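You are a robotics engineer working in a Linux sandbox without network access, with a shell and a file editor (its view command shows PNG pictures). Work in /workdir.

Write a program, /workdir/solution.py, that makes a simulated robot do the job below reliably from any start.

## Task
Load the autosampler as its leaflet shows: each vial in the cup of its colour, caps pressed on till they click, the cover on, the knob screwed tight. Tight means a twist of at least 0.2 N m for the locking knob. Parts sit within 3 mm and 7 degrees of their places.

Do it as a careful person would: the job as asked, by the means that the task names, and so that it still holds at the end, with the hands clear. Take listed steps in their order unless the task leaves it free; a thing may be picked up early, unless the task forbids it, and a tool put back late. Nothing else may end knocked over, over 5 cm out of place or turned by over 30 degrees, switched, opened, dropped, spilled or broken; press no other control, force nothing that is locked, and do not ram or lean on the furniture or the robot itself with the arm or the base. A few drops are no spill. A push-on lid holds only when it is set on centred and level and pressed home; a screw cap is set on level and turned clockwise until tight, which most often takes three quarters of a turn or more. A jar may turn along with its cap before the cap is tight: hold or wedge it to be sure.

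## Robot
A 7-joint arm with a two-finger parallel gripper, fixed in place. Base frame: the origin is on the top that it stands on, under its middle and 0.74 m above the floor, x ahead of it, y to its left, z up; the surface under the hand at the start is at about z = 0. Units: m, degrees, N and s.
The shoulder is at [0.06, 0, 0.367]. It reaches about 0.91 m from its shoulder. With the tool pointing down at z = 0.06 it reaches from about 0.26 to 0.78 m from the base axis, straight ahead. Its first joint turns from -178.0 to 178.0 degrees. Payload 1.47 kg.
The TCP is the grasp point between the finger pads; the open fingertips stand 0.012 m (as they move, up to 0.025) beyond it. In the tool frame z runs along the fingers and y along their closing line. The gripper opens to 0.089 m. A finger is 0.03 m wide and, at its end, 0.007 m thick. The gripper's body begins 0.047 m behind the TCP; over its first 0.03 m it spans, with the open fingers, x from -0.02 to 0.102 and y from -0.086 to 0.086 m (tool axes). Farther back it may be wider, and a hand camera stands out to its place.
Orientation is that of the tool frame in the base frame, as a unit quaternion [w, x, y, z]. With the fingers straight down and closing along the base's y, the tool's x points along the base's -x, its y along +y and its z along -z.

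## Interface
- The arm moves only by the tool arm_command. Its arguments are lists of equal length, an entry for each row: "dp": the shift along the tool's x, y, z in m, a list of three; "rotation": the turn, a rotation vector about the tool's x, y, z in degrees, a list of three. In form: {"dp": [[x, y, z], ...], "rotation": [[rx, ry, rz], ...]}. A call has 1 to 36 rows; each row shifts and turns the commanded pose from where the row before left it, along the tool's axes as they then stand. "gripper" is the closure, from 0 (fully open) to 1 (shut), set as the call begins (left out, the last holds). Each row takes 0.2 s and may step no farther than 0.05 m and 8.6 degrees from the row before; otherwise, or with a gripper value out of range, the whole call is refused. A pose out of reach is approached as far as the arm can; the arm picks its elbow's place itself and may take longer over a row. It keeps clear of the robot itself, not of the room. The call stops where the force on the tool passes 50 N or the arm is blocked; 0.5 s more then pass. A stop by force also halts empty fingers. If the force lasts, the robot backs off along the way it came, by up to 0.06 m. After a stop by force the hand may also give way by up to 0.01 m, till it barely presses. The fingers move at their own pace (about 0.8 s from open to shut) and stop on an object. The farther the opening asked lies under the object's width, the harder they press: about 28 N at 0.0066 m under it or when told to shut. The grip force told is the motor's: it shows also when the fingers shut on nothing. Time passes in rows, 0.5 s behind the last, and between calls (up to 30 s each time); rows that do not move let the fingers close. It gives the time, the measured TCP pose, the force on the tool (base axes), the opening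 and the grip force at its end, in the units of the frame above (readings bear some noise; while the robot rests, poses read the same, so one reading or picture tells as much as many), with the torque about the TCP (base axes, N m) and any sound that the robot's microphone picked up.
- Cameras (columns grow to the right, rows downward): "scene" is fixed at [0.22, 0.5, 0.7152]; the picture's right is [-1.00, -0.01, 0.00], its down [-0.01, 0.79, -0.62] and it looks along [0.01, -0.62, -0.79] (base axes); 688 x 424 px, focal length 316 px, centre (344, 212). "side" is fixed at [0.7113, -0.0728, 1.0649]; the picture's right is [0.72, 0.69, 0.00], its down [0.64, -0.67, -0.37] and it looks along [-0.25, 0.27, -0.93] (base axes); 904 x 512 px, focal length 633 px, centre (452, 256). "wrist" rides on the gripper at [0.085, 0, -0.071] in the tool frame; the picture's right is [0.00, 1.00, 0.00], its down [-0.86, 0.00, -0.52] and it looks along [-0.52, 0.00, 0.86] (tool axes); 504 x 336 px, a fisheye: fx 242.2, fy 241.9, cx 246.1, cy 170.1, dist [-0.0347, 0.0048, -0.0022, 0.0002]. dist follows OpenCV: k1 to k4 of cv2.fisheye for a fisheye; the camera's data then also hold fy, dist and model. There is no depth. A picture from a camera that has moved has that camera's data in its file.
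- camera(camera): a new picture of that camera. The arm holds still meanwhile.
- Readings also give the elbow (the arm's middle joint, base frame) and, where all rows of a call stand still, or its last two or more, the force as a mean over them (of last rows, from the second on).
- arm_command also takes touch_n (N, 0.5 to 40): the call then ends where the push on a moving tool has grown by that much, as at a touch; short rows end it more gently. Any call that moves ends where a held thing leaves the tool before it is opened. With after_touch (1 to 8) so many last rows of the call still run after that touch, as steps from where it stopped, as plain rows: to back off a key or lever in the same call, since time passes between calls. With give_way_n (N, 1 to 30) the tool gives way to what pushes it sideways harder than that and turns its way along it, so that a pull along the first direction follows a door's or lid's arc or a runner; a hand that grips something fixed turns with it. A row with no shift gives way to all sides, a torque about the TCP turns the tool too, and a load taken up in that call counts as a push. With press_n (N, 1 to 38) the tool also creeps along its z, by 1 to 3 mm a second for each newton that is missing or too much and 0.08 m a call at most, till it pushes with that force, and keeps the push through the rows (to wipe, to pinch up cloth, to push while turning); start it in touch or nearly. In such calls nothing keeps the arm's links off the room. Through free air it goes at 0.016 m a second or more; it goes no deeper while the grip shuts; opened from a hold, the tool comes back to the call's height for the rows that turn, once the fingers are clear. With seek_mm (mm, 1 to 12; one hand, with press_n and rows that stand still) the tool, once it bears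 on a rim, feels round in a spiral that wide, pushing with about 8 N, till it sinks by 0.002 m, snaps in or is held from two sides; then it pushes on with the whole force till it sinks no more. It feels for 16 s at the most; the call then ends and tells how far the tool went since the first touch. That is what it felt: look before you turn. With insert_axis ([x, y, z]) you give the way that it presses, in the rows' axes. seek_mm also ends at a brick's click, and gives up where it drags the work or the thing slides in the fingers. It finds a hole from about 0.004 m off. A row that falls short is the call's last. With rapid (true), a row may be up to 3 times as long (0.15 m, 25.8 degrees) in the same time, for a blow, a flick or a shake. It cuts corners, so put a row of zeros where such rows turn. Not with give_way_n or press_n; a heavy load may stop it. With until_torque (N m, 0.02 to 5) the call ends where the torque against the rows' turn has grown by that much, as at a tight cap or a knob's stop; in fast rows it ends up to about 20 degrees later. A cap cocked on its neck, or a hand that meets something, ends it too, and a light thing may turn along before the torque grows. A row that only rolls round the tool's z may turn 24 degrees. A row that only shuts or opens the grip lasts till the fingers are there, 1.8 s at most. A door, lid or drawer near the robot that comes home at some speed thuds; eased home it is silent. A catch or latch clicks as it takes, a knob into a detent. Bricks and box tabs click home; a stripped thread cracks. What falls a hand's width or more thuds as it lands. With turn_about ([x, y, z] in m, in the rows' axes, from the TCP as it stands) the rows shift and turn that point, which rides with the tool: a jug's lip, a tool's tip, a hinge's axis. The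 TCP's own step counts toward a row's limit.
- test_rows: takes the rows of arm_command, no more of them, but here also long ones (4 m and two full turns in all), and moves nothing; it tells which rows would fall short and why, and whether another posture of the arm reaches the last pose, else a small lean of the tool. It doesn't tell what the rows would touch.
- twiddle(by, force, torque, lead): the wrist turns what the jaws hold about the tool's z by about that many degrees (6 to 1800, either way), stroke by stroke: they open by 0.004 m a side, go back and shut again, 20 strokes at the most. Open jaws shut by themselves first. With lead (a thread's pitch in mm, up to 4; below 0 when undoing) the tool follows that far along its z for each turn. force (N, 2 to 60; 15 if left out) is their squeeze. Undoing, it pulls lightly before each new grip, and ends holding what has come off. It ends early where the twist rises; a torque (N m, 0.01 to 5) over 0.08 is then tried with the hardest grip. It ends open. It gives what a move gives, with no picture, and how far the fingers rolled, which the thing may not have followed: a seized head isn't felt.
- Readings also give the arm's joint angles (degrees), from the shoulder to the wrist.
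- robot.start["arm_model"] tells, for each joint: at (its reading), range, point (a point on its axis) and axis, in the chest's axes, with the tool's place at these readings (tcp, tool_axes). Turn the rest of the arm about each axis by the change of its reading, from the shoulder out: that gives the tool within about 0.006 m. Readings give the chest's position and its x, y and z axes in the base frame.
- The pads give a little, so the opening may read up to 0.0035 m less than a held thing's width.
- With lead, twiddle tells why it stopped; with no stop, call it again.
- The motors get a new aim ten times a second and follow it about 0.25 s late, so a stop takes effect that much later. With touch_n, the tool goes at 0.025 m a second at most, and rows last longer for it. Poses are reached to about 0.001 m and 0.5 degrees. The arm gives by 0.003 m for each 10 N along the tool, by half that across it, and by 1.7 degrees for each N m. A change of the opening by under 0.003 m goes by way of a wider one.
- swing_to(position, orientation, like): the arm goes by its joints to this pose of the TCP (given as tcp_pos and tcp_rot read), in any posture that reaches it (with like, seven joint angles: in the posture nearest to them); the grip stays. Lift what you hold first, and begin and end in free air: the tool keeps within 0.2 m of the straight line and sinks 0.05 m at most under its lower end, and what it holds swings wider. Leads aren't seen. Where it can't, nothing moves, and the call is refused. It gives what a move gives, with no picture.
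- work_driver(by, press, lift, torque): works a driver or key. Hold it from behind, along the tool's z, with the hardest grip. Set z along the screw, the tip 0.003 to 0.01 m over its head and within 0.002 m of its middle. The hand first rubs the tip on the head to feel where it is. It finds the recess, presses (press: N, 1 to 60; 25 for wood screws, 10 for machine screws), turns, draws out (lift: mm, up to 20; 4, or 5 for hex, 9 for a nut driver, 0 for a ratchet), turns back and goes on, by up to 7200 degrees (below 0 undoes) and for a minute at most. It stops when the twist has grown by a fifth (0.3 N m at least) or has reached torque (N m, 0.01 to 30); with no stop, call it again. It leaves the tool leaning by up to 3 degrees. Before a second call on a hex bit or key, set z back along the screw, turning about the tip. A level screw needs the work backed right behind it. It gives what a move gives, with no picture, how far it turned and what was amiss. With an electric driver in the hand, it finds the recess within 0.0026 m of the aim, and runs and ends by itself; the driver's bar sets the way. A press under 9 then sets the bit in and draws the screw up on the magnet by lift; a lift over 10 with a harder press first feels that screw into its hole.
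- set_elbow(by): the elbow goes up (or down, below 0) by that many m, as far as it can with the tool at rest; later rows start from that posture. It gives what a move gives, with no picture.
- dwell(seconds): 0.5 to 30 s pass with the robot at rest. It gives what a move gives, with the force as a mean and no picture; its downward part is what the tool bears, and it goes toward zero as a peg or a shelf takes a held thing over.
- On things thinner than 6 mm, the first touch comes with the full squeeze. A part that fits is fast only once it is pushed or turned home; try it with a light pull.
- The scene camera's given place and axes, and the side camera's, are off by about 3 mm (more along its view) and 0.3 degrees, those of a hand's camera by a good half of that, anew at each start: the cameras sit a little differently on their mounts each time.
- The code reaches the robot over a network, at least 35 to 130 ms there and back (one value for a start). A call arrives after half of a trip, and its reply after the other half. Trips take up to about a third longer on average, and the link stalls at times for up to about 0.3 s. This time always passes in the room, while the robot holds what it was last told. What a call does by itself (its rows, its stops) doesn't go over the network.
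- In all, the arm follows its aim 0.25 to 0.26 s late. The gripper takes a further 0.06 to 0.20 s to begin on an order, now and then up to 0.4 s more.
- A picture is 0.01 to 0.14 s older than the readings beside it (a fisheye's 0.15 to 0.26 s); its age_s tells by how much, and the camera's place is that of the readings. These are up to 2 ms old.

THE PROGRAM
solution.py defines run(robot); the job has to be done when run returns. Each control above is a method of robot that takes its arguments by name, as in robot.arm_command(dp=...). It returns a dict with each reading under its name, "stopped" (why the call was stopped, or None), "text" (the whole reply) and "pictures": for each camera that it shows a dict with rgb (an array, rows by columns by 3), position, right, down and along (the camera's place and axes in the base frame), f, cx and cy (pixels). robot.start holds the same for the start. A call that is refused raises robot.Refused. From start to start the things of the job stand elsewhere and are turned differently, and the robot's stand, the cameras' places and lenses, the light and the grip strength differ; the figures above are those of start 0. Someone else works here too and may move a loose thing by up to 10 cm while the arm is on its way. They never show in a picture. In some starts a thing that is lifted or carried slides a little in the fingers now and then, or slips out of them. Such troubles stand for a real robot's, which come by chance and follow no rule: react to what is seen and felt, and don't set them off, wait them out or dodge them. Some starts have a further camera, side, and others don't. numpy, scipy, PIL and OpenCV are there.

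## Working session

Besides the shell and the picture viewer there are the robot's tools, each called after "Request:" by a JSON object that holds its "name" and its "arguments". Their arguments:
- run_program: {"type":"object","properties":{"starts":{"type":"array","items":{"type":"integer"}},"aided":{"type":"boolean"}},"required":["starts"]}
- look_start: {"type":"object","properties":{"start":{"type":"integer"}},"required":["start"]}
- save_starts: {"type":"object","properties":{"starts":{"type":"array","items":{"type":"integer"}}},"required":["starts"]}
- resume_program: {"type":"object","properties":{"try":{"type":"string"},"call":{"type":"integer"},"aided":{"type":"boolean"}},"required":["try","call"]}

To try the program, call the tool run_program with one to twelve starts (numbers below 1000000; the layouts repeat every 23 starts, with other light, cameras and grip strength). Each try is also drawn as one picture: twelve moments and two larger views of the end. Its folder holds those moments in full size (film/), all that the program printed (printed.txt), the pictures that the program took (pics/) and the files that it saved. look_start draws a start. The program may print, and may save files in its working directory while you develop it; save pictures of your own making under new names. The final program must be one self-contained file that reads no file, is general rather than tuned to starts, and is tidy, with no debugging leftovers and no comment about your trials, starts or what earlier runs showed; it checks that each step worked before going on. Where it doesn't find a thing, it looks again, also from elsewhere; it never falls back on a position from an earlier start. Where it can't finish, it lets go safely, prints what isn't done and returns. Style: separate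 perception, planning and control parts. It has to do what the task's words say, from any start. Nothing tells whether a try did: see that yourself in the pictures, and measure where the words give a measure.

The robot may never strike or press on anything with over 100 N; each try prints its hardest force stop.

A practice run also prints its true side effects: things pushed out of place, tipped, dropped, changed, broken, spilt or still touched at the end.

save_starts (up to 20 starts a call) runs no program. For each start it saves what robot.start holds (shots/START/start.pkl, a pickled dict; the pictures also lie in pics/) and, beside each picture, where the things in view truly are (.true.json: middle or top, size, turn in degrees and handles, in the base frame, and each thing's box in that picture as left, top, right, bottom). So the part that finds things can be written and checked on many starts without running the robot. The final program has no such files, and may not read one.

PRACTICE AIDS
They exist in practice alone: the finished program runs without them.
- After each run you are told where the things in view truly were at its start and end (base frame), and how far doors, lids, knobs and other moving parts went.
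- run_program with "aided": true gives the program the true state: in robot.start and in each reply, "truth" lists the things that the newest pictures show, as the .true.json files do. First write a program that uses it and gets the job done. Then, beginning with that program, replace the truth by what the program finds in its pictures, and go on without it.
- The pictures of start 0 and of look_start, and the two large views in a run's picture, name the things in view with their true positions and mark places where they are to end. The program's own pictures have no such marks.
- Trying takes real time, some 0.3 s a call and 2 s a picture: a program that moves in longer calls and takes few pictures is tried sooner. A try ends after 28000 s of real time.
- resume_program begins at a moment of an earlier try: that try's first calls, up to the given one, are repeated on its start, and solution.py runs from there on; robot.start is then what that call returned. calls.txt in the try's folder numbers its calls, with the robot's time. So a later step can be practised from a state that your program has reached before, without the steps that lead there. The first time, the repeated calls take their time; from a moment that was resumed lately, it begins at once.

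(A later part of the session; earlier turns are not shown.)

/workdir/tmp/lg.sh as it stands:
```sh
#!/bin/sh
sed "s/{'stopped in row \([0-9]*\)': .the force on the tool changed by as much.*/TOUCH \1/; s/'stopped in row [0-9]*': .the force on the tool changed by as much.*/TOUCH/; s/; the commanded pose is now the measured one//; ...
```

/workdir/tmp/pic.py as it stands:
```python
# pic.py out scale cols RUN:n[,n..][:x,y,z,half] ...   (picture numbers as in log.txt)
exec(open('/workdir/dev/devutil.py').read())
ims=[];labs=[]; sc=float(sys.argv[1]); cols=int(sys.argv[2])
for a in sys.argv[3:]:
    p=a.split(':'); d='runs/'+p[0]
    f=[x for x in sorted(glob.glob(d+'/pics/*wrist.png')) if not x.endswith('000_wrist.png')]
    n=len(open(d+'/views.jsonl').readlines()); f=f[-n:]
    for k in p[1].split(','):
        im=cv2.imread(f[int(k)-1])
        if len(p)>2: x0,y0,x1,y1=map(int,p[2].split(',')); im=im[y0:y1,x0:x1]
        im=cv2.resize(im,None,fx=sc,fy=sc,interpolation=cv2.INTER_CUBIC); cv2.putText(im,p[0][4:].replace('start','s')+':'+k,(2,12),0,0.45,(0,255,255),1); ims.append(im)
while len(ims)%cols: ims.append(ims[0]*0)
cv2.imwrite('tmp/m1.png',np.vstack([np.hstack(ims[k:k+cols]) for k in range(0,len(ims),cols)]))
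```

View /workdir/tmp/m1.png

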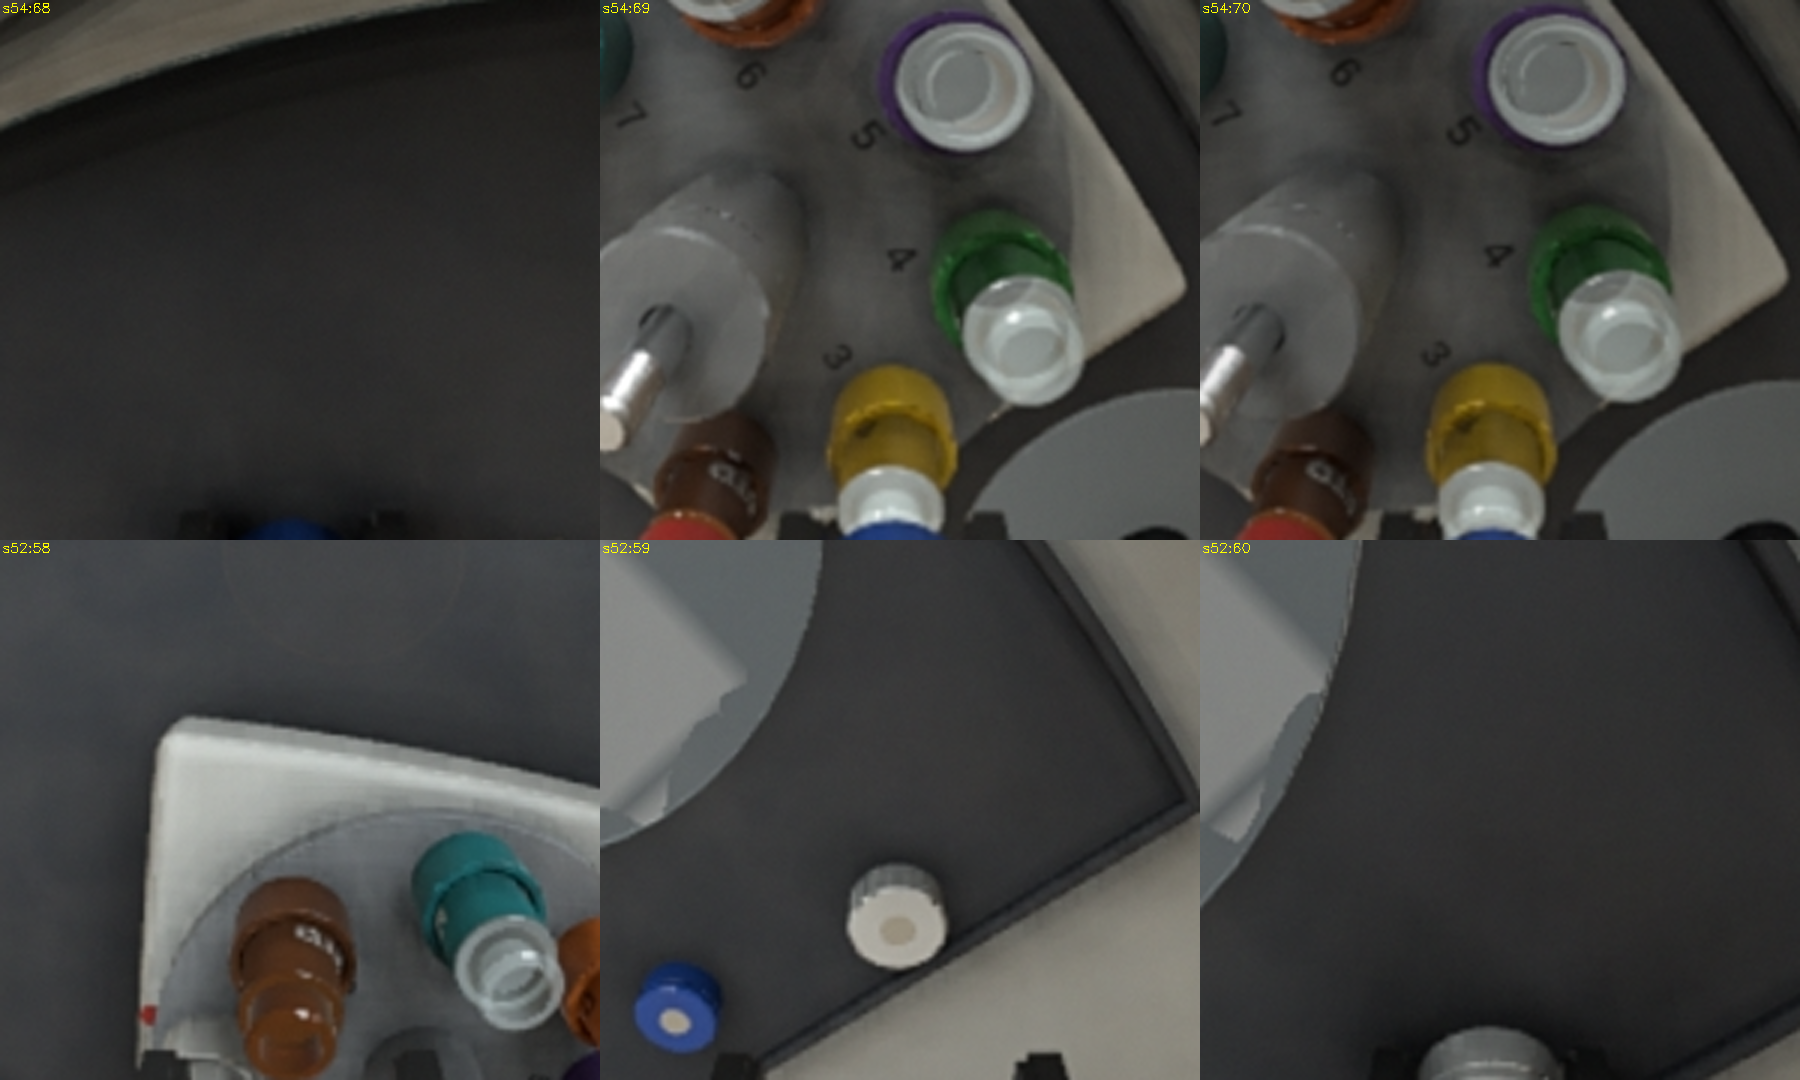

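```bash
cd /workdir; sh tmp/lg.sh runs/021_start48 230 | grep -n -A62 "TROUBLE" | head -90
```

```text
326:TROUBLE it slipped out of the fingers
327-SLOT blue cap at cup 4
328- #243 512.9 n1 {'gripper': 0.545} -> [379.5 104.6 127.6] r-5 t-22.9 F [ 0. -0.1 0.2] g39.8/0 q3=4 
329- #244 516.5 n15 -> [307.5 183.7 97.2] r1 t0.3 F [ 0.1 0.4 -0.4] g39.8/0 q3=13 
330- #245 picture 72 rerr [ 0.6 0.8 -0.3] pose-aim [ 0.6 0. -0.3]
331-hover blue cap was [306.5 183.8 0. ] d [-0.1 -0.4 0. ] rot [0. 0. 0.] score 0.89
332- #246 518.5 n7 -> [306.8 183.1 72.1] r1 t0.3 F [ 0. -0. 0.2] g39.8/0 q3=9 
333- #247 521.7 n13 {'touch_n': 4.0} -> [307.2 183.2 26.1] r1 t0.3 F [-0. -0.1 0.1] g39.8/0 q3=-1 
334- #248 522.9 n1 {'gripper': 1.0} -> [307.2 183.2 26.1] r1 t0.3 F [-0.2 0.1 0.2] g23.8/28 q3=-1 
335- #249 picture 73 rerr [ 0.5 0.9 -0. ] pose-aim [ 0.5 -0. -0.4]
336-picked blue cap was [306.7 183. -0. ] d [ 0.1 -0.4 -0. ] rot [-0. 0. 0.] score 0.74
337- #250 530.1 n32 -> [ 459.6 -166.8 142.6] r-0 t0.4 F [-0.1 0. -0.2] g23.8/28 q3=-11 
338- #251 picture 74 rerr [ 0.7 0.9 -0. ] pose-aim [ 0.5 -0.4 0.1]
339-held blue cap was [-0.9 0.4 26.4] d [-1. -0.1 1. ] rot [-0. 4. -0.] score 0.65
340- before 0.59
341- #252 531.7 n4 -> [ 458.9 -167.1 138.7] r-0 t0.4 F [ 0.1 -0.1 0.1] g23.8/28 q3=-11 
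342- #253 533.4 n7 {'touch_n': 3.0} -> [ 458.9 -166.3 127. ] r-0 t0.4 F [ 0. 0.7 -0.3] g23.8/28 q3=-11 {'heard': 'snap', TOUCH
343- #254 534.4 n1 {'gripper': 0.624} -> [ 459. -166.3 127. ] r-0 t0.4 F [-0.2 -0. -0.1] g33.6/0 q3=-11 
344- #255 536.8 n9 -> [ 458.8 -166.6 172.1] r-0 t0.4 F [-0.1 0. 0. ] g33.6/0 q3=-12 
345- #256 picture 75 rerr [0.4 0.6 0. ] pose-aim [-0.3 -0.5 0.1]
346-seated blue cap was [ 458.1 -166.2 100. ] d [ 0.1 -0.2 0. ] rot [0. 0. 0.] score 0.68
347-SLOT blue cap at cup 5
348- #257 538.1 n1 {'gripper': 0.545} -> [ 458.5 -166.9 172. ] r-0 t0.4 F [-0. 0. -0.2] g40.5/0 q3=-12 
349- #258 543.3 n23 -> [ 120.6 -190. 96.7] r5 t-15.2 F [ 0.1 0. -0.2] g40.5/0 q3=-36 
350- #259 picture 76 rerr [ 0.4 0.8 -0. ] pose-aim [-0.5 -0.7 -1. ]
351-hover blue cap was [ 113.8 -171. 0. ] d [-0.6 0.2 0. ] rot [0. 0. 0.] score 0.92
352- #260 545.4 n7 -> [ 117.6 -183.1 73.4] r5 t-15.2 F [ 0.1 -0.1 -0.3] g40.5/0 q3=-36 
353- #261 548.5 n13 {'touch_n': 4.0} -> [ 114.3 -172.1 28.7] r5 t-15.2 F [-0.3 0.1 -0.1] g40.5/0 q3=-14 
354- #262 549.7 n1 {'gripper': 1.0} -> [ 114.3 -172.1 28.7] r5 t-15.2 F [-0.1 -0. -0. ] g23.8/28 q3=-14 
355- #263 picture 77 rerr [ 0.5 0.7 -0.1] pose-aim [ 0.6 -0.2 -1.3]
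356-picked blue cap was [ 113.9 -170.5 0. ] d [-0.2 0.2 0. ] rot [-0. -0. 0.] score 0.67
357- #264 557.6 n36 -> [382.9 117.5 55.4] r-5 t-14.9 F [ 0. -0.1 -0.3] g23.8/28 q3=0 
358- #265 558.4 n1 -> [382.8 117.4 55.5] r-5 t-14.9 F [-0.1 0.1 0.3] g23.8/28 q3=0 
359- #266 560.8 n9 {'touch_n': 2.0} -> [383.8 117.4 29. ] r-5 t-15.0 F [-0.3 -0. -0.1] g23.8/27 q3=0 
360- #267 561.7 n1 {'gripper': 0.624} -> [383.8 117.3 29. ] r-5 t-15.0 F [-0.2 0.1 -0. ] g33.3/0 q3=0 
361- #268 564.1 n9 -> [382.6 117. 73.2] r-5 t-15.0 F [0.3 0.1 0. ] g33.3/0 q3=0 
362- #269 565.1 n1 {'gripper': 0.545} -> [382.6 117. 73.2] r-5 t-15.0 F [-0.2 -0.2 -0.2] g40.3/0 q3=0 
363- #270 569.1 n17 -> [381.7 116.7 97.7] r3 t0.1 F [0.2 0.1 0.1] g40.3/0 q3=1 
364- #271 picture 78 rerr [ 0.8 0.8 -0.2] pose-aim [ 0.2 -0. 0.4]
365-hover blue cap was [381.8 116.9 -0. ] d [1. 0.4 0. ] rot [0. 0. 0.] score 0.87
366- #272 571.2 n7 -> [383. 118. 71.9] r2 t0.1 F [0.1 0.3 0.3] g40.3/0 q3=0 
367- #273 574.3 n13 {'touch_n': 4.0} -> [383.3 117.5 27. ] r3 t0.1 F [-0.1 -0.5 -0.2] g40.3/0 q3=0 
368- #274 575.5 n1 {'gripper': 1.0} -> [383.3 117.5 27.1] r3 t0.1 F [0.2 0.1 0.3] g23.5/28 q3=0 
369- #275 picture 79 rerr [ 0.5 0.8 -0.3] pose-aim [ 0. 0.1 -0. ]
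370-picked blue cap was [382.8 117.4 -0. ] d [-0.6 -0.6 -0. ] rot [-0. -0. 0.] score 0.73
371- #276 582.7 n32 -> [ 501.3 -183.8 142.6] r-0 t0.4 F [ 0. 0.1 -0.2] g23.5/28 q3=-18 
372- #277 picture 80 rerr [ 0.6 0.8 -0.1] pose-aim [-0. 0.3 -0.1]
373-held blue cap was [-1.1 0.4 27. ] d [ 0.1 -0.1 -0.3] rot [-0. -0.5 0. ] score 0.55
374- before 0.55
375- #278 584.1 n3 -> [ 501.8 -183.7 139.1] r-0 t0.4 F [0.1 0.2 0.2] g23.5/27 q3=-18 
376- #279 585.4 n7 {'touch_n': 3.0} -> [ 501.5 -183.5 133.1] r-0 t0.4 F [-0.3 0.5 -0.1] g23.5/28 q3=-18 TOUCH 4
377- #280 586.8 n5 {'touch_n': 7.0} -> [ 501.5 -184.5 126.9] r-0 t0.4 F [0.2 0.4 1. ] g23.5/28 q3=-17 {'heard': 'snap', TOUCH
378- #281 588.0 n1 {'gripper': 0.624} -> [ 501.5 -184.5 126.9] r-0 t0.4 F [-0. 0. 0.3] g33.6/0 q3=-17 
379- #282 590.3 n9 -> [ 501.1 -184.7 172.2] r-0 t0.4 F [-0.3 0. -0. ] g33.6/0 q3=-19 
380- #283 picture 81 rerr [ 0.7 0.5 -0.1] pose-aim [-0.3 -0.8 0.2]
381-seated blue cap was [ 500.4 -184. 100. ] d [ 0.1 -0.4 0. ] rot [0. 0. 0.] score 0.70
382-SLOT blue cap at cup 6
383- #284 591.6 n1 {'gripper': 0.545} -> [ 501.1 -185. 172.1] r0 t0.4 F [-0. -0.1 -0.2] g40.7/0 q3=-19 
384- #285 597.3 n25 -> [ 97.1 -249.9 94.9] r-1 t0.1 F [ 0. -0.1 -0.2] g40.7/0 q3=-50 
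385- #286 picture 82 rerr [0.7 0.7 0.1] pose-aim [ 0.4 -1.1 -1.4]
386-hover blue cap was [ 96.5 -248.1 0. ] d [-0.3 0.1 0. ] rot [0. 0. 0.] score 0.92
387- #287 599.4 n7 -> [ 96.1 -249.6 70.6] r-0 t0.1 F [ 0.1 -0.1 -0.1] g40.7/0 q3=-33 
388- #288 602.5 n13 {'touch_n': 4.0} -> [ 97. -250.3 26.2] r-1 t0.1 F [0.1 0. 0.3] g40.7/0 q3=-6 
--
524:TROUBLE it cannot be brought into a good grip
525-SLOT blue cap at cup 7
526- #399 820.1 n1 {'gripper': 0.545} -> [384.1 117.2 72.2] r-4 t0.2 F [-0.1 0.1 -0. ] g40.6/0 q3=-24 
527- #400 823.8 n15 -> [382. 117.8 97.3] r3 t-0.0 F [ 0.1 -0.1 0.1] g40.6/0 q3=-32 
528- #401 picture 107 rerr [ 0.7 0.9 -0. ] pose-aim [0.1 0.4 0.2]
529-hover blue cap was [381.7 117.3 12. ] d [0.1 0.3 0. ] rot [0. 0. 0.] score 0.75
530- #402 825.8 n7 -> [382. 116.7 71.2] r3 t-0.0 F [ 0.3 -0. 0.1] g40.6/0 q3=-25 
531- #403 829.0 n13 {'touch_n': 4.0} -> [380.4 116.8 27. ] r3 t-0.0 F [-0.3 -0.2 -0.2] g40.6/0 q3=-9 
532- #404 830.1 n1 {'gripper': 1.0} -> [380.4 116.8 27. ] r3 t-0.0 F [-0.1 -0.1 0.1] g23.5/27 q3=-9 
533- #405 picture 108 rerr [ 0.5 0.7 -0.3] pose-aim [-1.2 -0.7 -0.3]
534-picked blue cap was [381.9 117.3 12. ] d [-0.4 -0.6 -0. ] rot [-0. -0. 0.] score 0.71
535- #406 835.3 n22 -> [379.5 116.5 50.4] r-4 t0.0 F [ 0.2 -0. -0.1] g23.5/28 q3=-19 
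536- #407 837.5 n9 {'touch_n': 2.0} -> [379.8 116.1 26.6] r-4 t0.0 F [ 1. -0.5 0.8] g23.5/28 q3=-11 TOUCH 8
537- #408 838.7 n1 {'gripper': 0.624} -> [379.7 116.1 26.5] r-4 t0.0 F [-0. 0.1 0.1] g33.8/0 q3=-11 
538- #409 841.1 n9 -> [379.8 116.3 71.1] r-4 t0.0 F [-0.1 -0.2 0.2] g33.8/0 q3=-27 
539- #410 842.2 n1 {'gripper': 0.545} -> [379.8 116.3 71. ] r-4 t0.0 F [ 0.1 0.2 -0.2] g40.5/0 q3=-26 
540- #411 845.8 n15 -> [380.7 115. 96.8] r4 t-0.2 F [-0.2 -0.2 0.4] g40.5/0 q3=-35 
541- #412 picture 109 rerr [ 0.6 0.7 -0.2] pose-aim [-0.2 -0.9 -0. ]
542-hover blue cap was [381. 116.2 12. ] d [-1. 4.6 0. ] rot [0. 0. 0.] score 0.85
543- #413 846.8 n1 {'gripper': 0.545} -> [380.7 114.9 97. ] r4 t-0.2 F [ 0.2 0.2 -0.2] g40.5/0 q3=-35 
544- #414 849.2 n9 -> [380. 120.8 97.5] r3 t-0.2 F [-0.2 0.1 0. ] g40.5/0 q3=-35 
545- #415 picture 110 rerr [0.8 0.7 0. ] pose-aim [0.2 0.1 0.6]
546-hover blue cap was [380. 120.8 12. ] d [-0.3 0.1 0. ] rot [0. 0. 0.] score 0.77
547- #416 851.2 n7 -> [379.3 120.6 72.1] r3 t-0.2 F [-0.2 0.1 0.1] g40.5/0 q3=-28 
548- #417 854.4 n13 {'touch_n': 4.0} -> [379.9 121.1 26.6] r3 t-0.2 F [-0.1 0.2 0.2] g40.5/0 q3=-12 
549- #418 855.5 n1 {'gripper': 1.0} -> [380. 121.1 26.6] r3 t-0.2 F [ 0.1 -0.2 0.1] g23.3/28 q3=-12 
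```

```bash
cd /workdir; grep -H "TROUBLE\|^near\|^all over" runs/02[01]_start*/log.txt runs/019_start*/log.txt | cut -c1-220 | uniq | head -80
```

```text
runs/020_start1/log.txt:TROUBLE it is no longer there
runs/020_start1/log.txt:TROUBLE the arm cannot bring it to its seat
runs/020_start1/log.txt:TROUBLE it is no longer there
runs/020_start1/log.txt:TROUBLE the fingers did not close on it
runs/020_start2/log.txt:TROUBLE the robot refused: it found no way there; nothing moved
runs/020_start21/log.txt:TROUBLE it is no longer there
runs/020_start3/log.txt:TROUBLE the fingers did not close on it
runs/020_start3/log.txt:TROUBLE it slipped out of the fingers
runs/020_start3/log.txt:TROUBLE it does not go in
runs/020_start4/log.txt:TROUBLE it does not go in
runs/020_start4/log.txt:TROUBLE it is no longer there
runs/020_start6/log.txt:TROUBLE it is no longer there
runs/021_start47/log.txt:TROUBLE the fingers did not close on it
runs/021_start47/log.txt:near [('white cap', 0.8, 0.0, array([ 0.2161, -0.0804,  0.006 ]))]
runs/021_start47/log.txt:TROUBLE it slipped out of the fingers
runs/021_start47/log.txt:near [('white cap', 0.87, 0.0, array([ 0.28  , -0.2609,  0.012 ]))]
runs/021_start48/log.txt:TROUBLE it slipped out of the fingers
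runs/021_start48/log.txt:near [('blue cap', 0.57, 0.0, array([0.2946, 0.0526, 0.012 ]))]
runs/021_start48/log.txt:TROUBLE it cannot be brought into a good grip
runs/021_start48/log.txt:TROUBLE the fingers did not close on it
runs/021_start48/log.txt:near [('blue cap', 0.75, 0.0, array([0.3801, 0.1223, 0.006 ]))]
runs/021_start48/log.txt:TROUBLE the fingers did not close on it
runs/021_start48/log.txt:near [('blue cap', 0.75, 0.0, array([0.38  , 0.1225, 0.006 ]))]
runs/021_start48/log.txt:TROUBLE the fingers did not close on it
runs/021_start48/log.txt:near [('blue cap', 0.81, 0.0, array([0.38  , 0.1226, 0.006 ]))]
runs/021_start48/log.txt:TROUBLE the fingers did not close on it
runs/021_start49/log.txt:TROUBLE the fingers did not close on it
runs/021_start49/log.txt:near [('blue cap', 0.74, 0.0, array([0.0167, 0.1839, 0.006 ]))]
runs/021_start49/log.txt:TROUBLE the fingers cannot get at it
runs/021_start49/log.txt:near [('blue cap', 0.49, 0.0, array([0.0167, 0.1838, 0.006 ]))]
runs/021_start49/log.txt:TROUBLE the fingers cannot get at it
runs/021_start49/log.txt:near [('blue cap', 0.49, 0.0, array([0.0169, 0.1839, 0.006 ]))]
runs/021_start49/log.txt:TROUBLE the fingers cannot get at it
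runs/021_start49/log.txt:near [('blue cap', 0.48, 90.0, array([0.0202, 0.188 , 0.0118]))]
runs/021_start49/log.txt:TROUBLE the fingers cannot get at it
runs/021_start49/log.txt:near [('blue cap', 0.53, 0.0, array([0.0168, 0.1838, 0.006 ]))]
runs/021_start49/log.txt:TROUBLE the fingers cannot get at it
runs/021_start49/log.txt:near [('blue cap', 0.52, 0.0, array([0.0168, 0.1836, 0.006 ]))]
runs/021_start49/log.txt:TROUBLE the fingers cannot get at it
runs/021_start49/log.txt:near [('blue cap', 0.49, 0.0, array([0.017 , 0.1838, 0.006 ]))]
runs/021_start49/log.txt:TROUBLE the fingers cannot get at it
runs/021_start49/log.txt:near [('blue cap', 0.51, 0.0, array([0.0168, 0.1838, 0.006 ]))]
runs/021_start49/log.txt:TROUBLE the fingers cannot get at it
runs/021_start50/log.txt:TROUBLE the arm does not get there
runs/021_start54/log.txt:TROUBLE it does not go on
runs/021_start55/log.txt:TROUBLE it did not stay in its place
runs/021_start55/log.txt:near []
runs/021_start55/log.txt:all over [] [('vial', 'purple')]
runs/021_start62/log.txt:TROUBLE the fingers did not close on it
runs/021_start62/log.txt:near [('carousel', np.float64(0.83), 0.0, array([0.7716, 0.2845, 0.039 ]))]
```

```bash
cd /workdir; for r in 021_start48 021_start47 020_start3; do echo == $r; sh tmp/lg.sh runs/$r 200 | grep -B9 -m1 "slipped"; done; sh tmp/lg.sh runs/021_start48 200 | grep -A8 -B8 -m1 "did not close"; cat runs/021_start48/printed.txt | head -20
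```

```text
== 021_start48
 #236 500.1 n17 -> [220.1 -57.6 101. ] r-3 t-22.4 F [ 0.2 -0. -0.1] g40.5/0 q3=-13 
 #237 picture 70 rerr [ 0.6 0.7 -0.4] pose-aim [-1. 0.9 -0.8]
hover blue cap was [194.7 -47.9 6. ] d [-0.4 -0.4 0. ] rot [0. 0. 0.] score 0.86
 #238 502.2 n7 -> [212.2 -55.5 78. ] r-2 t-22.4 F [ 0.2 -0.4 -0.2] g40.5/0 q3=-13 
 #239 505.4 n13 {'touch_n': 4.0} -> [196.5 -48.5 35.9] r-3 t-22.4 F [ 0.1 -0.3 -0.1] g40.5/0 q3=-7 
 #240 506.5 n1 {'gripper': 1.0} -> [196.5 -48.5 35.9] r-3 t-22.5 F [ 0. -0.1 -0. ] g23.0/28 q3=-7 
 #241 picture 71 rerr [0.7 0.7 0.1] pose-aim [ 0.3 0.4 -0.5]
picked blue cap was [194.5 -47.6 6. ] d [-2.2 0.4 0. ] rot [-0. 0. -0.] score 0.51
 #242 511.6 n31 -> [379.2 105.3 127.5] r-5 t-22.9 F [-0.3 1. -0.3] g0.0/19 q3=4 {'heard': 'thud', 'stopped in row 22': 'the held thing left the tool'}
TROUBLE it slipped out of the fingers
== 021_start47
 #208 picture 62 rerr [-0.2 0.6 -0.1] pose-aim [ 0.1 -0.3 0.5]
hover white cap was [216.1 -80.4 0. ] d [-0.5 -0.5 0. ] rot [0. 0. 0.] score 0.82
 #209 453.4 n7 -> [227.2 -86.1 73.8] r5 t-15.7 F [ 0.1 0.1 -0.1] g40.1/0 q3=-3 
 #210 456.5 n13 {'touch_n': 4.0} -> [215.8 -81.1 30.8] r5 t-15.7 F [ 0.2 0. -0. ] g40.1/0 q3=-3 
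 #211 457.9 n1 {'gripper': 1.0} -> [215.7 -81.1 30.8] r5 t-15.7 F [-0. 0. 0.1] g23.4/28 q3=-3 
 #212 picture 63 rerr [-0.1 0.5 -0.4] pose-aim [-0.7 0.1 0.1]
picked white cap was [215.4 -81.1 -0. ] d [-0.2 -0.1 -0. ] rot [ 0. -0. -0.] score 0.66
 #213 464.3 n28 -> [ 270. -254.9 60.3] r6 t-16.0 F [-0.1 0. -0.2] g23.4/28 q3=-11 
 #214 466.1 n9 {'touch_n': 2.0} -> [ 269.5 -254.8 45.1] r6 t-16.0 F [-0.2 -0.3 1.6] g0.0/22 q3=-10 TOUCH 6
TROUBLE it slipped out of the fingers
== 020_start3
 #289 picture 77 rerr [0.4 0.4 0. ] pose-aim [0.9 0.8 0.1]
 #290 640.1 n1 {'gripper': 0.545} -> [413.6 86.9 241.7] r-28 t-0.3 F [ 0.2 -0. -0.4] g40.2/0 q3=-28 
 #291 646.3 n28 -> [ 27.9 259.3 92.8] r-7 t-29.9 F [-0.4 -0. -0.2] g40.2/0 q3=6 
 #292 picture 78 rerr [ 0.4 0.5 -0. ] pose-aim [-0.1 -1.2 0.3]
 #293 648.4 n7 -> [ 28.2 246. 71.7] r-7 t-29.9 F [ 0.2 -0.1 0.1] g40.2/0 q3=6 
 #294 651.5 n13 {'touch_n': 4.0} -> [ 28.4 224.7 32.3] r-8 t-29.9 F [-0.1 0.2 -0.4] g40.2/0 q3=6 
 #295 652.7 n1 {'gripper': 1.0} -> [ 28.4 224.6 32.3] r-8 t-29.9 F [-0.1 -0.1 -0.1] g23.6/25 q3=6 
 #296 picture 79 rerr [ 0.6 0.6 -0.1] pose-aim [ 0.3 -0.7 0.4]
 #297 657.2 n24 -> [ 33.5 355.9 88. ] r-4 t-30.0 F [-0.2 -0.1 -0.2] g0.0/19 q3=5 {'stopped in row 20': 'the held thing left the tool'}
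TROUBLE it slipped out of the fingers
 #728 1461.4 set_e n0 {'by': 0.2} -> [380. 119.4 95.7] r4 t0.1 F [0.4 0.6 0.1] g40.3/0 q3=-42 {'out of reach, approached as far as the arm can': 'row 1'}
 #729 1463.8 n9 -> [379. 121.5 96.6] r4 t0.1 F [-0.2 -0. -0.3] g40.3/0 q3=-45 
 #730 picture 169 rerr [ 0.3 0.8 -0.4] pose-aim [-1.1 -0.2 -0.5]
hover blue cap was [379.9 122. 12. ] d [-0.2 0.2 0. ] rot [0. 0. 0.] score 0.79
 #731 1465.9 n7 -> [378.4 123.1 72.4] r3 t0.1 F [ 0.2 -0.4 -0.1] g40.3/0 q3=-34 
 #732 1469.0 n13 {'touch_n': 4.0} -> [379.2 123.1 26.6] r4 t0.1 F [-0.1 -0. 0.1] g40.3/0 q3=-17 
 #733 1469.8 n1 {'gripper': 0.547} -> [379.2 123.1 26.7] r3 t0.1 F [-0.3 -0.1 0. ] g40.3/0 q3=-17 
 #734 1472.5 n11 -> [378.4 122.7 96.2] r3 t0.1 F [-0.1 -0.2 0.2] g40.3/0 q3=-43 
TROUBLE the fingers did not close on it
SLOT blue cap at cup 7
 #735 1473.5 set_e n0 {'by': 0.2} -> [378.5 122.7 96.2] r4 t0.1 F [ 0.2 -0.4 -0.2] g40.3/0 q3=-43 {'out of reach, approached as far as the arm can': 'row 1'}
 #736 1477.5 n17 -> [405.9 111.9 171.9] r-40 t-9.8 F [0.2 0.2 0.1] g40.3/0 q3=-65 
 #737 picture 170 rerr [ 0.6 0.3 -0.1] pose-aim [-0.6 1. 0. ]
 #738 1478.4 set_e n0 {'by': 0.2} -> [406.2 111.4 172.2] r-40 t-9.8 F [0.5 0.4 0.6] g40.3/0 q3=-65 {'out of reach, approached as far as the arm can': 'row 1'}
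 #739 1483.2 n21 -> [390.6 149.8 172.4] r44 t-10.2 F [ 0.2 0.2 -0.3] g40.3/0 q3=-51 
 #740 picture 171 rerr [ 0.7 0.6 -0.4] pose-aim [-0.9 0.4 -0.2]
near [('blue cap', 0.75, 0.0, array([0.3801, 0.1223, 0.006 ]))]
blue cap at cup 4: it slipped out of the fingers
blue cap at cup 7: it cannot be brought into a good grip
blue cap at cup 7: it cannot be brought into a good grip
blue cap at cup 7: it cannot be brought into a good grip
blue cap at cup 7: it cannot be brought into a good grip
blue cap at cup 7: the fingers did not close on it
blue cap at cup 7: the fingers did not close on it
blue cap at cup 7: the fingers did not close on it
blue cap at cup 7: the fingers did not close on it
Stopped, as it keeps going wrong. Not done: blue cap at cup 7, red cap at cup 8, cover, orange knob
```

```bash
cd /workdir; sh tmp/lg.sh runs/021_start50 230 | tail -32; sh tmp/lg.sh runs/021_start52 230 | sed -n '252,270p'
```

```text
 #116 270.7 swing n0 -> [ 397.9 -250. 329.7] r0 t0.0 F [-0.7 0.7 0. ] g22.3/21 q3=0 
 #117 273.1 n2 -> [ 397.9 -250. 329.7] r0 t0.0 F [-0.2 -0. -0.2] g22.3/22 q3=0 
TROUBLE the arm does not get there
SLOT green vial at cup 4
 #118 275.6 n2 -> [ 397.9 -250. 329.7] r0 t0.0 F [-0.2 -0.1 -0.2] g22.3/21 q3=0 
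 #119 276.8 n3 -> [ 397.9 -250. 329.7] r0 t0.0 F [-0. -0.2 -0.4] g22.3/21 q3=0 
 #120 277.6 swing n0 -> [ 397.9 -250. 329.7] r0 t0.0 F [ 0.9 0.7 -0.5] g22.3/21 q3=0 
 #121 280.1 n2 -> [ 397.9 -250. 329.7] r0 t0.0 F [ 0. 0.1 -0.5] g22.3/21 q3=0 
TROUBLE the arm does not get there
SLOT green vial at cup 4
 #122 282.5 n2 -> [ 397.9 -250. 329.7] r0 t0.0 F [-0. -0.2 -0.3] g22.3/21 q3=0 
 #123 283.7 n3 -> [ 397.9 -250. 329.7] r0 t0.0 F [-0. -0.1 -0.4] g22.3/21 q3=0 
 #124 284.4 swing n0 -> [ 397.9 -250. 329.7] r0 t0.0 F [-1. -0.9 -0.2] g22.3/21 q3=0 
 #125 286.9 n2 -> [ 397.9 -250. 329.7] r0 t0.0 F [-0.1 -0.2 -0.2] g22.3/21 q3=0 
TROUBLE the arm does not get there
SLOT green vial at cup 4
 #126 289.4 n2 -> [ 397.9 -250. 329.7] r0 t0.0 F [-0. -0.2 -0.1] g22.3/21 q3=0 
 #127 290.6 n3 -> [ 397.9 -250. 329.7] r0 t0.0 F [ 0.1 -0.2 -0. ] g22.3/21 q3=0 
 #128 291.3 swing n0 -> [ 397.9 -250. 329.7] r0 t0.0 F [0.2 1. 0. ] g22.3/21 q3=0 
 #129 293.7 n2 -> [ 397.9 -250. 329.7] r0 t0.0 F [-0. -0.1 -0.2] g22.3/20 q3=0 
TROUBLE the arm does not get there
SLOT green vial at cup 4
 #130 296.2 n2 -> [ 397.9 -250. 329.7] r0 t0.0 F [-0.2 -0.2 -0.5] g22.3/22 q3=0 
 #131 297.4 n3 -> [ 397.9 -250. 329.7] r0 t0.0 F [-0.1 0.2 -0.1] g22.3/21 q3=0 
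 #132 298.1 swing n0 -> [ 397.9 -250. 329.7] r0 t0.0 F [0.3 0.4 0. ] g22.3/21 q3=0 
 #133 300.6 n2 -> [ 397.9 -250. 329.7] r0 t0.0 F [ 0. -0.4 -0.4] g22.3/21 q3=0 
TROUBLE the arm does not get there
 #134 303.1 n2 -> [ 397.9 -250. 329.7] r0 t0.0 F [-0.1 -0.2 -0.4] g22.3/21 q3=0 
 #135 304.2 n3 -> [ 397.9 -250. 329.7] r0 t0.0 F [-0.1 -0.4 0. ] g22.3/21 q3=0 
 #136 305.0 swing n0 -> [ 397.9 -250. 329.7] r0 t0.0 F [ 0. 0.1 -0.4] g22.3/21 q3=0 
 #137 307.5 n2 -> [ 397.9 -250. 329.7] r0 t0.0 F [-0.2 0. -0.5] g22.3/21 q3=0 
 #138 309.8 n9 -> [ 397.7 -249.3 369.2] r-0 t0.0 F [ 0. 0.4 -0. ] g22.3/21 q3=0 
 #190 418.7 n26 -> [ 386.1 -204. 103.2] r39 t-7.6 F [ 0. 0. -0.3] g40.3/0 q3=0 
 #191 picture 59 rerr [ 0.9 -0. 0.3] pose-aim [-2.5 1.5 -0.4]
hover white cap was [ 379.7 -207.3 6. ] d [-0.1 -0.1 0. ] rot [0. 0. 0.] score 0.91
 #192 420.9 n7 -> [ 383.5 -205.5 79.2] r39 t-7.6 F [ 0. -0.3 -0.1] g40.3/0 q3=-1 
 #193 424.0 n13 {'touch_n': 4.0} -> [ 377. -206.1 34.6] r40 t-7.6 F [-0.2 -0.1 0.1] g40.3/0 q3=-2 
 #194 425.4 n1 {'gripper': 1.0} -> [ 377. -206.1 34.7] r40 t-7.6 F [ 0.2 -0.1 0.6] g23.2/26 q3=-2 
 #195 picture 60 rerr [0.9 0.1 0. ] pose-aim [-2.4 1. -0.4]
picked white cap was [ 379.4 -205.8 6. ] d [-1.1 -0.1 -0. ] rot [ 0. -0. -0.] score 0.71
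 #196 432.2 n30 -> [ 340. -269.6 53.1] r-2 t-7.8 F [-0. 0. 0.] g23.2/26 q3=-5 
 #197 434.4 n9 {'touch_n': 2.0} -> [ 341. -269.7 27.6] r-2 t-7.8 F [-0.7 1. 0.3] g23.2/25 q3=-4 TOUCH 8
 #198 435.4 n1 {'gripper': 0.624} -> [ 341. -269.7 27.5] r-2 t-7.8 F [-0. -0.1 0.1] g33.8/0 q3=-4 
 #199 437.8 n9 -> [ 341.1 -269.2 72.6] r-2 t-7.8 F [-0.1 -0.2 0.3] g33.8/0 q3=-5 
 #200 438.8 n1 {'gripper': 0.545} -> [ 341.2 -269.2 72.6] r-2 t-7.8 F [-0. -0.2 0.2] g40.5/0 q3=-5 
 #201 442.4 n15 -> [ 340.5 -268.6 96.8] r-2 t-0.3 F [-0.3 0. -0.2] g40.5/0 q3=-6 
 #202 picture 61 rerr [ 1. -0.3 0. ] pose-aim [-0.8 1.2 -0.1]
hover white cap was [ 341.8 -270.7 0. ] d [ 0.6 -1.1 0. ] rot [0. 0. 0.] score 0.82
 #203 444.5 n7 -> [ 342. -271.1 71.4] r-2 t-0.2 F [-0. -0.2 -0.2] g40.5/0 q3=-5 
 #204 447.6 n13 {'touch_n': 4.0} -> [ 342. -271. 26.8] r-2 t-0.2 F [ 0.4 0.2 -0. ] g40.5/0 q3=-2 
 #205 448.8 n1 {'gripper': 1.0} -> [ 342. -271. 26.9] r-2 t-0.2 F [-0.1 -0.1 -0.1] g23.3/26 q3=-2 
```

```bash
cd /workdir; sh tmp/lg.sh runs/021_start50 230 | grep -B16 -m1 "TROUBLE"; grep -n "50 N\|passed\|force" runs/021_start52/log.txt | grep -v "changed by as much" | cut -c1-400 | head; grep -m2 "changed by as much" runs/021_start52/log.txt | cut -c1-600; python3 tmp/f4.py runs/021_start* | cut -c1-500
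```

```text
 #94 picture 34 rerr [-0.3 -0.8 -0.4] pose-aim [-0.1 -0.1 0.2]
seated yellow vial was [ 439.9 -325.9 56. ] d [-0.4 -0.3 0. ] rot [0. 0. 0.] score 0.73
SLOT green vial at cup 4
 #95 228.8 n1 {'gripper': 0.558} -> [ 441.3 -326.7 151.3] r2 t-0.3 F [ 0.1 0.2 -0.3] g39.7/0 q3=-2 
 #96 234.0 n23 -> [ 784. -255.5 121.5] r-3 t29.8 F [ 0. -0.2 -0.2] g39.7/0 q3=0 
 #97 picture 35 rerr [ 0.2 -0.7 -0.1] pose-aim [ 0.9 -0.7 0.4]
hover green vial was [ 820.2 -269.6 6. ] d [-0.3 -0.9 0. ] rot [0. 0. 0.] score 0.95
 #98 236.1 n7 -> [ 795.1 -261.8 99.2] r-3 t29.8 F [ 0.1 0.1 -0.1] g39.7/0 q3=0 
 #99 239.3 n13 {'touch_n': 4.0} -> [ 815.9 -270.3 61. ] r-3 t29.8 F [-0.2 -0.1 0. ] g39.7/0 q3=0 
 #100 240.4 n1 {'gripper': 1.0} -> [ 816.9 -270.4 61.2] r-3 t29.8 F [-0.1 0. 0.3] g22.3/20 q3=0 
 #101 picture 36 rerr [ 0.1 -0.5 -0.3] pose-aim [ 1.2 -1.1 0.2]
picked green vial was [ 819.6 -271.1 6. ] d [-0.5 -0.4 0. ] rot [-0. -0. 0.] score 0.77
 #102 243.2 n2 -> [ 816.8 -270.3 61. ] r-3 t29.8 F [0.4 0.3 0.5] g22.3/21 q3=0 
 #103 247.5 n19 -> [ 817. -270.5 300.1] r-3 t29.8 F [-0.1 -0.1 -0.1] g22.3/21 q3=0 
 #104 249.7 swing n0 -> [ 397.4 -250.3 330. ] r0 t0.0 F [ 0. 0.3 -0.8] g22.3/21 q3=0 
 #105 252.2 n2 -> [ 397.9 -250. 329.7] r0 t0.0 F [ 0.2 -0. -0.4] g22.3/21 q3=0 
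TROUBLE the arm does not get there
313:  #236 501.8 arm_c n1 {'gripper': 1.0} -> [344.8  72.6  34.9] r31 t-0.1 F [-1.   0.5  4.1] g25.0/26 q3=0 {'stops so far': '1, the hardest at 50 N', 'stopped in row 1': 'the force on the tool passed its limit at 50 N (the readings are from after the stop); the commanded pose is now the measured one'}
316:  #238 507.4 arm_c n24  -> [524.6  49.7 146.8] r47 t0.3 F [-0.1  0.3 -0.2] g25.0/26 q3=26 {'stops so far': '1, the hardest at 50 N'}
320:  #240 509.1 arm_c n4  -> [524.7  50.8 137.4] r48 t0.3 F [ 0.2  0.2 -0.1] g25.0/26 q3=25 {'stops so far': '1, the hardest at 50 N'}
324:  #244 514.7 arm_c n5 {'touch_n': 14.0} -> [525.3  51.  122. ] r48 t0.4 F [-3.8  0.9  9.6] g23.2/26 q3=24 {'heard': 'snap', 'stops so far': '1, the hardest at 50 N'}
325:  #245 516.6 arm_c n1 {'gripper': 0.624} -> [525.2  50.9 121.9] r48 t0.3 F [-0.1  0.3  0.3] g33.5/0 q3=24 {'stops so far': '1, the hardest at 50 N'}
326:  #246 518.9 arm_c n9  -> [525.4  51.6 162.5] r48 t0.3 F [-0.3 -0.   0.2] g33.5/0 q3=27 {'stops so far': '1, the hardest at 50 N'}
330:  #248 520.1 arm_c n1 {'gripper': 0.545} -> [525.1  51.4 162.8] r48 t0.3 F [ 0.1 -0.  -0.3] g40.0/0 q3=27 {'stops so far': '1, the hardest at 50 N'}
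331:  #249 523.9 arm_c n16  -> [418.7 111.4 102.3] r-2 t-0.1 F [-0.2 -0.   0. ] g40.0/0 q3=24 {'stops so far': '1, the hardest at 50 N'}
334:  #251 526.0 arm_c n7  -> [418.2 110.6  77.4] r-2 t0.0 F [ 0.   0.  -0.1] g40.0/0 q3=19 {'stops so far': '1, the hardest at 50 N'}
335:  #252 529.1 arm_c n13 {'touch_n': 4.0} -> [418.3 111.6  33.1] r-2 t0.0 F [0.  0.1 0.1] g40.0/0 q3=10 {'stops so far': '1, the hardest at 50 N'}
  #45 138.3 arm_c n25 {'touch_n': 3.0} -> [583.8  53.2 106.9] r16 t0.0 F [ 0.5 -0.8 -3. ] g31.4/26 q3=13 {'stopped in row 24': "the force on the tool changed by as much as was asked; the commanded pose now lies on the row's line, as far along as the tool got"}
  #63 173.6 arm_c n9 {'touch_n': 3.0} -> [541.9  95.6 106. ] r-4 t0.4 F [ 0.3 -0.7 -0.3] g22.0/26 q3=9 {'stopped in row 8': "the force on the tool changed by as much as was asked; the commanded pose now lies on the row's line, as far along as the tool got"}
021_start47 17 carries; p51 MOVED autosampler vial 117mm tilt0; p60 MOVED snap cap 61mm tilt0; p73 snap cap d[ 0.2  0.1 -0.4] tilt 3->17
021_start48 26 carries; p20 vial carousel d[-0.8  0.1  3.7] tilt 0->1; p91 MOVED snap cap 108mm tilt180; p96 snap cap d[-0.7 -0.1  0.5] tilt 177->180; p107 MOVED snap cap 6mm tilt180; p112 MOVED snap cap 6mm tilt180; p118 MOVED snap cap 7mm tilt180; p125 MOVED snap cap 5mm tilt180; p137 snap cap d[ 0.3  0.5 -0.8] tilt 179->176; p145 snap cap d[ 2.1 -0.2  0.4] tilt 180->180; p149 MOVED snap cap 6mm tilt180; p157 MOVED snap cap 6mm tilt180
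021_start49 13 carries; p19 vial carousel d[-0.  -1.9  0.9] tilt 0->0; p78 MOVED snap cap 87mm tilt0
021_start50 4 carries; 
021_start52 18 carries; p55 MOVED standard vial 0mm tilt0; p61 MOVED snap cap 76mm tilt0; p64 snap cap d[-0.4 -0.5 -0.5] tilt 0->16; p65 snap cap d[-0.5  0.2 -1.6] tilt 16->4
021_start54 35 carries; p70 snap cap d[ 1.  -0.3 -2. ] tilt 3->38; p71 snap cap d[-0.  -0.7 -0.1] tilt 38->13
021_start55 6 carries; 
021_start56 16 carries; p37 autosampler vial d[-1.9 -0.6 -0.3] tilt 2->2
021_start58 16 carries; p19 vial carousel d[ 2.  -0.7 -0.3] tilt 0->0
021_start62 16 carries; p18 MOVED vial carousel 57mm tilt0; p22 vial carousel d[-2.2  0.3  6.8] tilt 0->1; p69 MOVED snap cap 2mm tilt14; p70 snap cap d[-2.  -1.3  0.2] tilt 14->14
021_start67 17 carries; p62 snap cap d[ 0.2 -0.4 -4.6] tilt 15->9; p86 snap cap d[-1.6  2.5 -0.4] tilt 0->0
021_start68 16 carries; p63 MOVED snap cap 61mm tilt0; p73 snap cap d[-0.2  2.5  0.3] tilt 2->2
```

```bash
cd /workdir; sh tmp/lg.sh runs/021_start62 200 | grep -B8 -A12 "picture 69 "; sh tmp/lg.sh runs/021_start67 200 | grep -B8 -A12 "picture 61 "; sh tmp/lg.sh runs/021_start52 200 | grep -B8 -A6 "#236 "; python3 tmp/pic.py 3 3 021_start62:68,69,70:150,130,350,300 021_start67:60,61,62:150,130,350,300  021_start52:67,68,69:150,130,350,300
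```

```text
SLOT blue cap at cup 3
 #220 493.2 n1 {'gripper': 0.545} -> [525.1 121.5 172.6] r17 t-0.1 F [ 0.2 -0.1 0. ] g40.7/0 q3=7 
 #221 497.7 n19 -> [495.9 216.7 102.5] r63 t-0.6 F [-0.3 -0.3 0. ] g40.7/0 q3=16 
 #222 picture 68 rerr [-0.4 -0.9 0.4] pose-aim [-0. -1.1 -0. ]
hover blue cap was [495.7 218.5 6. ] d [ 0.1 -0.2 0. ] rot [0. 0. 0.] score 0.91
 #223 500.0 n7 -> [496.6 218.6 78.3] r63 t-0.6 F [-0. 0.1 -0.2] g40.7/0 q3=14 
 #224 503.2 n13 {'touch_n': 4.0} -> [497.4 217.1 32.1] r63 t-0.6 F [-0. -0. 0.] g40.7/0 q3=11 
 #225 504.5 n1 {'gripper': 1.0} -> [497.4 217.1 32.1] r63 t-0.6 F [ 0.1 0. -0. ] g25.2/28 q3=11 
 #226 picture 69 rerr [-0.3 -1.1 -0.1] pose-aim [ 1.3 -1.1 -1.1]
picked blue cap was [497.6 218.2 6. ] d [ 0.3 1.2 -0. ] rot [ 0. -0. -0.] score 0.24
 #227 512.7 n36 -> [539.4 78.9 142.5] r-45 t-0.3 F [-0.1 -0.1 -0.1] g25.2/28 q3=-2 
 #228 picture 70 rerr [-0.2 -0.9 0.2] pose-aim [-0.7 -1.1 1. ]
held blue cap was [ 2.7 0.3 25.6] d [-3.2 0.1 -2.7] rot [ 0. -4.4 0. ] score 0.43
 before 0.05
 #229 515.0 n7 -> [540.2 80.6 136. ] r-46 t4.2 F [-0.1 0. -0.2] g25.2/28 q3=-5 
 #230 516.4 n7 {'touch_n': 3.0} -> [542. 80.9 131.7] r-46 t4.2 F [-0.6 1. 1.2] g25.2/28 q3=-5 TOUCH 3
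 #231 518.1 n6 {'touch_n': 7.0} -> [542. 81.3 123.1] r-46 t4.2 F [-2.4 0.1 7.7] g23.6/28 q3=-5 TOUCH 6
 #232 519.7 n5 {'touch_n': 7.0} -> [542.8 80.7 118.2] r-46 t4.3 F [-2.9 -0.4 7. ] g23.6/28 q3=-5 {'heard': 'snap', TOUCH
 #233 520.9 n1 {'gripper': 0.624} -> [542.9 80.7 118.2] r-46 t4.3 F [-0.2 -0.1 0.2] g33.4/0 q3=-5 
 #234 523.4 n9 -> [541.4 81.2 162.5] r-46 t4.3 F [0.1 0.1 0.5] g33.4/0 q3=-5 
 #235 picture 71 rerr [-0.3 -1.2 -0. ] pose-aim [-0. 0.5 -0.8]
 #193 picture 59 rerr [ 1.1 0.6 -0. ] pose-aim [-0.7 -0.7 -0. ]
hover white cap was [410.4 350.5 6. ] d [-0.2 -0.2 0. ] rot [0. 0. 0.] score 0.87
 #194 415.1 n7 -> [410.2 350.6 78.2] r-0 t-0.1 F [-0.1 -0.1 0. ] g40.7/0 q3=4 
 #195 418.2 n13 {'touch_n': 4.0} -> [409.6 350.6 32.9] r-0 t0.0 F [0. 0.3 0.1] g40.7/0 q3=3 
 #196 419.4 n1 {'gripper': 1.0} -> [411.3 350.7 35.1] r-0 t0.2 F [ 0.2 -0.8 3.4] g24.9/28 q3=3 
 #197 picture 60 rerr [ 1.2 0.7 -0.1] pose-aim [1.3 0.4 2. ]
picked white cap was [410.7 349.9 6. ] d [-1. -0.7 0. ] rot [-0. 0. 0.] score 0.29
 #198 424.7 n23 -> [471.9 238.3 145.9] r1 t0.2 F [-0.3 0. -0.3] g24.9/28 q3=1 
 #199 picture 61 rerr [ 1.3 0.8 -0. ] pose-aim [-0.5 0.4 0.8]
held white cap was [-2.5 -0.2 29. ] d [ 1.5 0.3 -2.3] rot [ 0. -0.2 0. ] score 0.42
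 before 0.3
 #200 426.2 n4 -> [473.9 239.1 141. ] r0 t0.2 F [-0. -0. 0.2] g24.9/28 q3=1 
 #201 427.6 n7 {'touch_n': 3.0} -> [473. 239. 135.1] r0 t0.2 F [-0.4 0.4 0.1] g24.9/28 q3=1 TOUCH 4
 #202 429.1 n5 {'touch_n': 7.0} -> [473.3 239.2 129.7] r0 t0.2 F [-2.8 -0.2 5.9] g23.2/28 q3=1 TOUCH 5
 #203 430.3 n5 {'touch_n': 7.0} -> [473. 239.3 128.8] r0 t0.2 F [-0.5 0.8 0.1] g23.1/28 q3=1 TOUCH 3
 #204 431.8 n5 {'touch_n': 14.0} -> [474.4 239.8 124.3] r0 t0.3 F [-0.5 -0.2 4.8] g23.1/28 q3=1 
RETRY []
 #205 433.8 n7 -> [473.1 239.2 144.1] r0 t0.1 F [0. 0.2 0.2] g23.1/28 q3=1 
 #206 436.2 n9 -> [473.3 238.3 145.6] r1 t0.1 F [0.2 0.1 0. ] g23.1/28 q3=1 
 #207 picture 62 rerr [ 1. 0.4 -0.2] pose-aim [-0.2 -0.4 0.3]
held white cap was [-2.5 -0.2 29. ] d [ 0.4 0.1 -5.9] rot [ 0. -4.9 0. ] score 0.59
seated white cap was [540.6 94.5 100. ] d [-0.8 0. 0. ] rot [0. 0. 0.] score 0.79
SLOT red cap at cup 2
 #231 491.7 n1 {'gripper': 0.545} -> [534.5 94.3 163.1] r-3 t19.1 F [-0. 0.1 0. ] g40.3/0 q3=9 
 #232 495.5 n16 -> [345.3 72. 103.2] r31 t0.1 F [0.2 0.1 0. ] g40.3/0 q3=27 
 #233 picture 67 rerr [0.6 0.2 0.1] pose-aim [ 0.1 -0.7 0. ]
hover red cap was [344.7 72.9 6. ] d [-0. -0.3 0. ] rot [0. 0. 0.] score 0.92
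 #234 497.6 n7 -> [344.2 72. 79.1] r31 t0.1 F [0.2 0.1 0.1] g40.3/0 q3=20 
 #235 500.7 n13 {'touch_n': 4.0} -> [343.8 72.4 32.8] r31 t0.1 F [-0. -0.1 0.1] g40.3/0 q3=-1 
 #236 501.8 n1 {'gripper': 1.0} -> [344.8 72.6 34.9] r31 t-0.1 F [-1. 0.5 4.1] g25.0/26 q3=0 {'stops so far': '1, the hardest at 50 N', 'stopped in row 1': 'the force on the tool passed its limit at 5
 #237 picture 68 rerr [0.8 0.4 0.4] pose-aim [0.2 0.2 0.3]
picked red cap was [344.7 72.5 6. ] d [-0.5 -0. -0. ] rot [-0. 0. -0.] score 0.35
 #238 507.4 n24 -> [524.6 49.7 146.8] r47 t0.3 F [-0.1 0.3 -0.2] g25.0/26 q3=26 {'stops so far': '1, the hardest at 50 N'}
 #239 picture 69 rerr [ 0.9 0.6 -0.3] pose-aim [-0. -1.5 0.5]
held red cap was [-0.7 -0.3 29.2] d [ 0.6 0.3 -3.6] rot [-0. -0.2 0. ] score 0.53
 before 0.21
```

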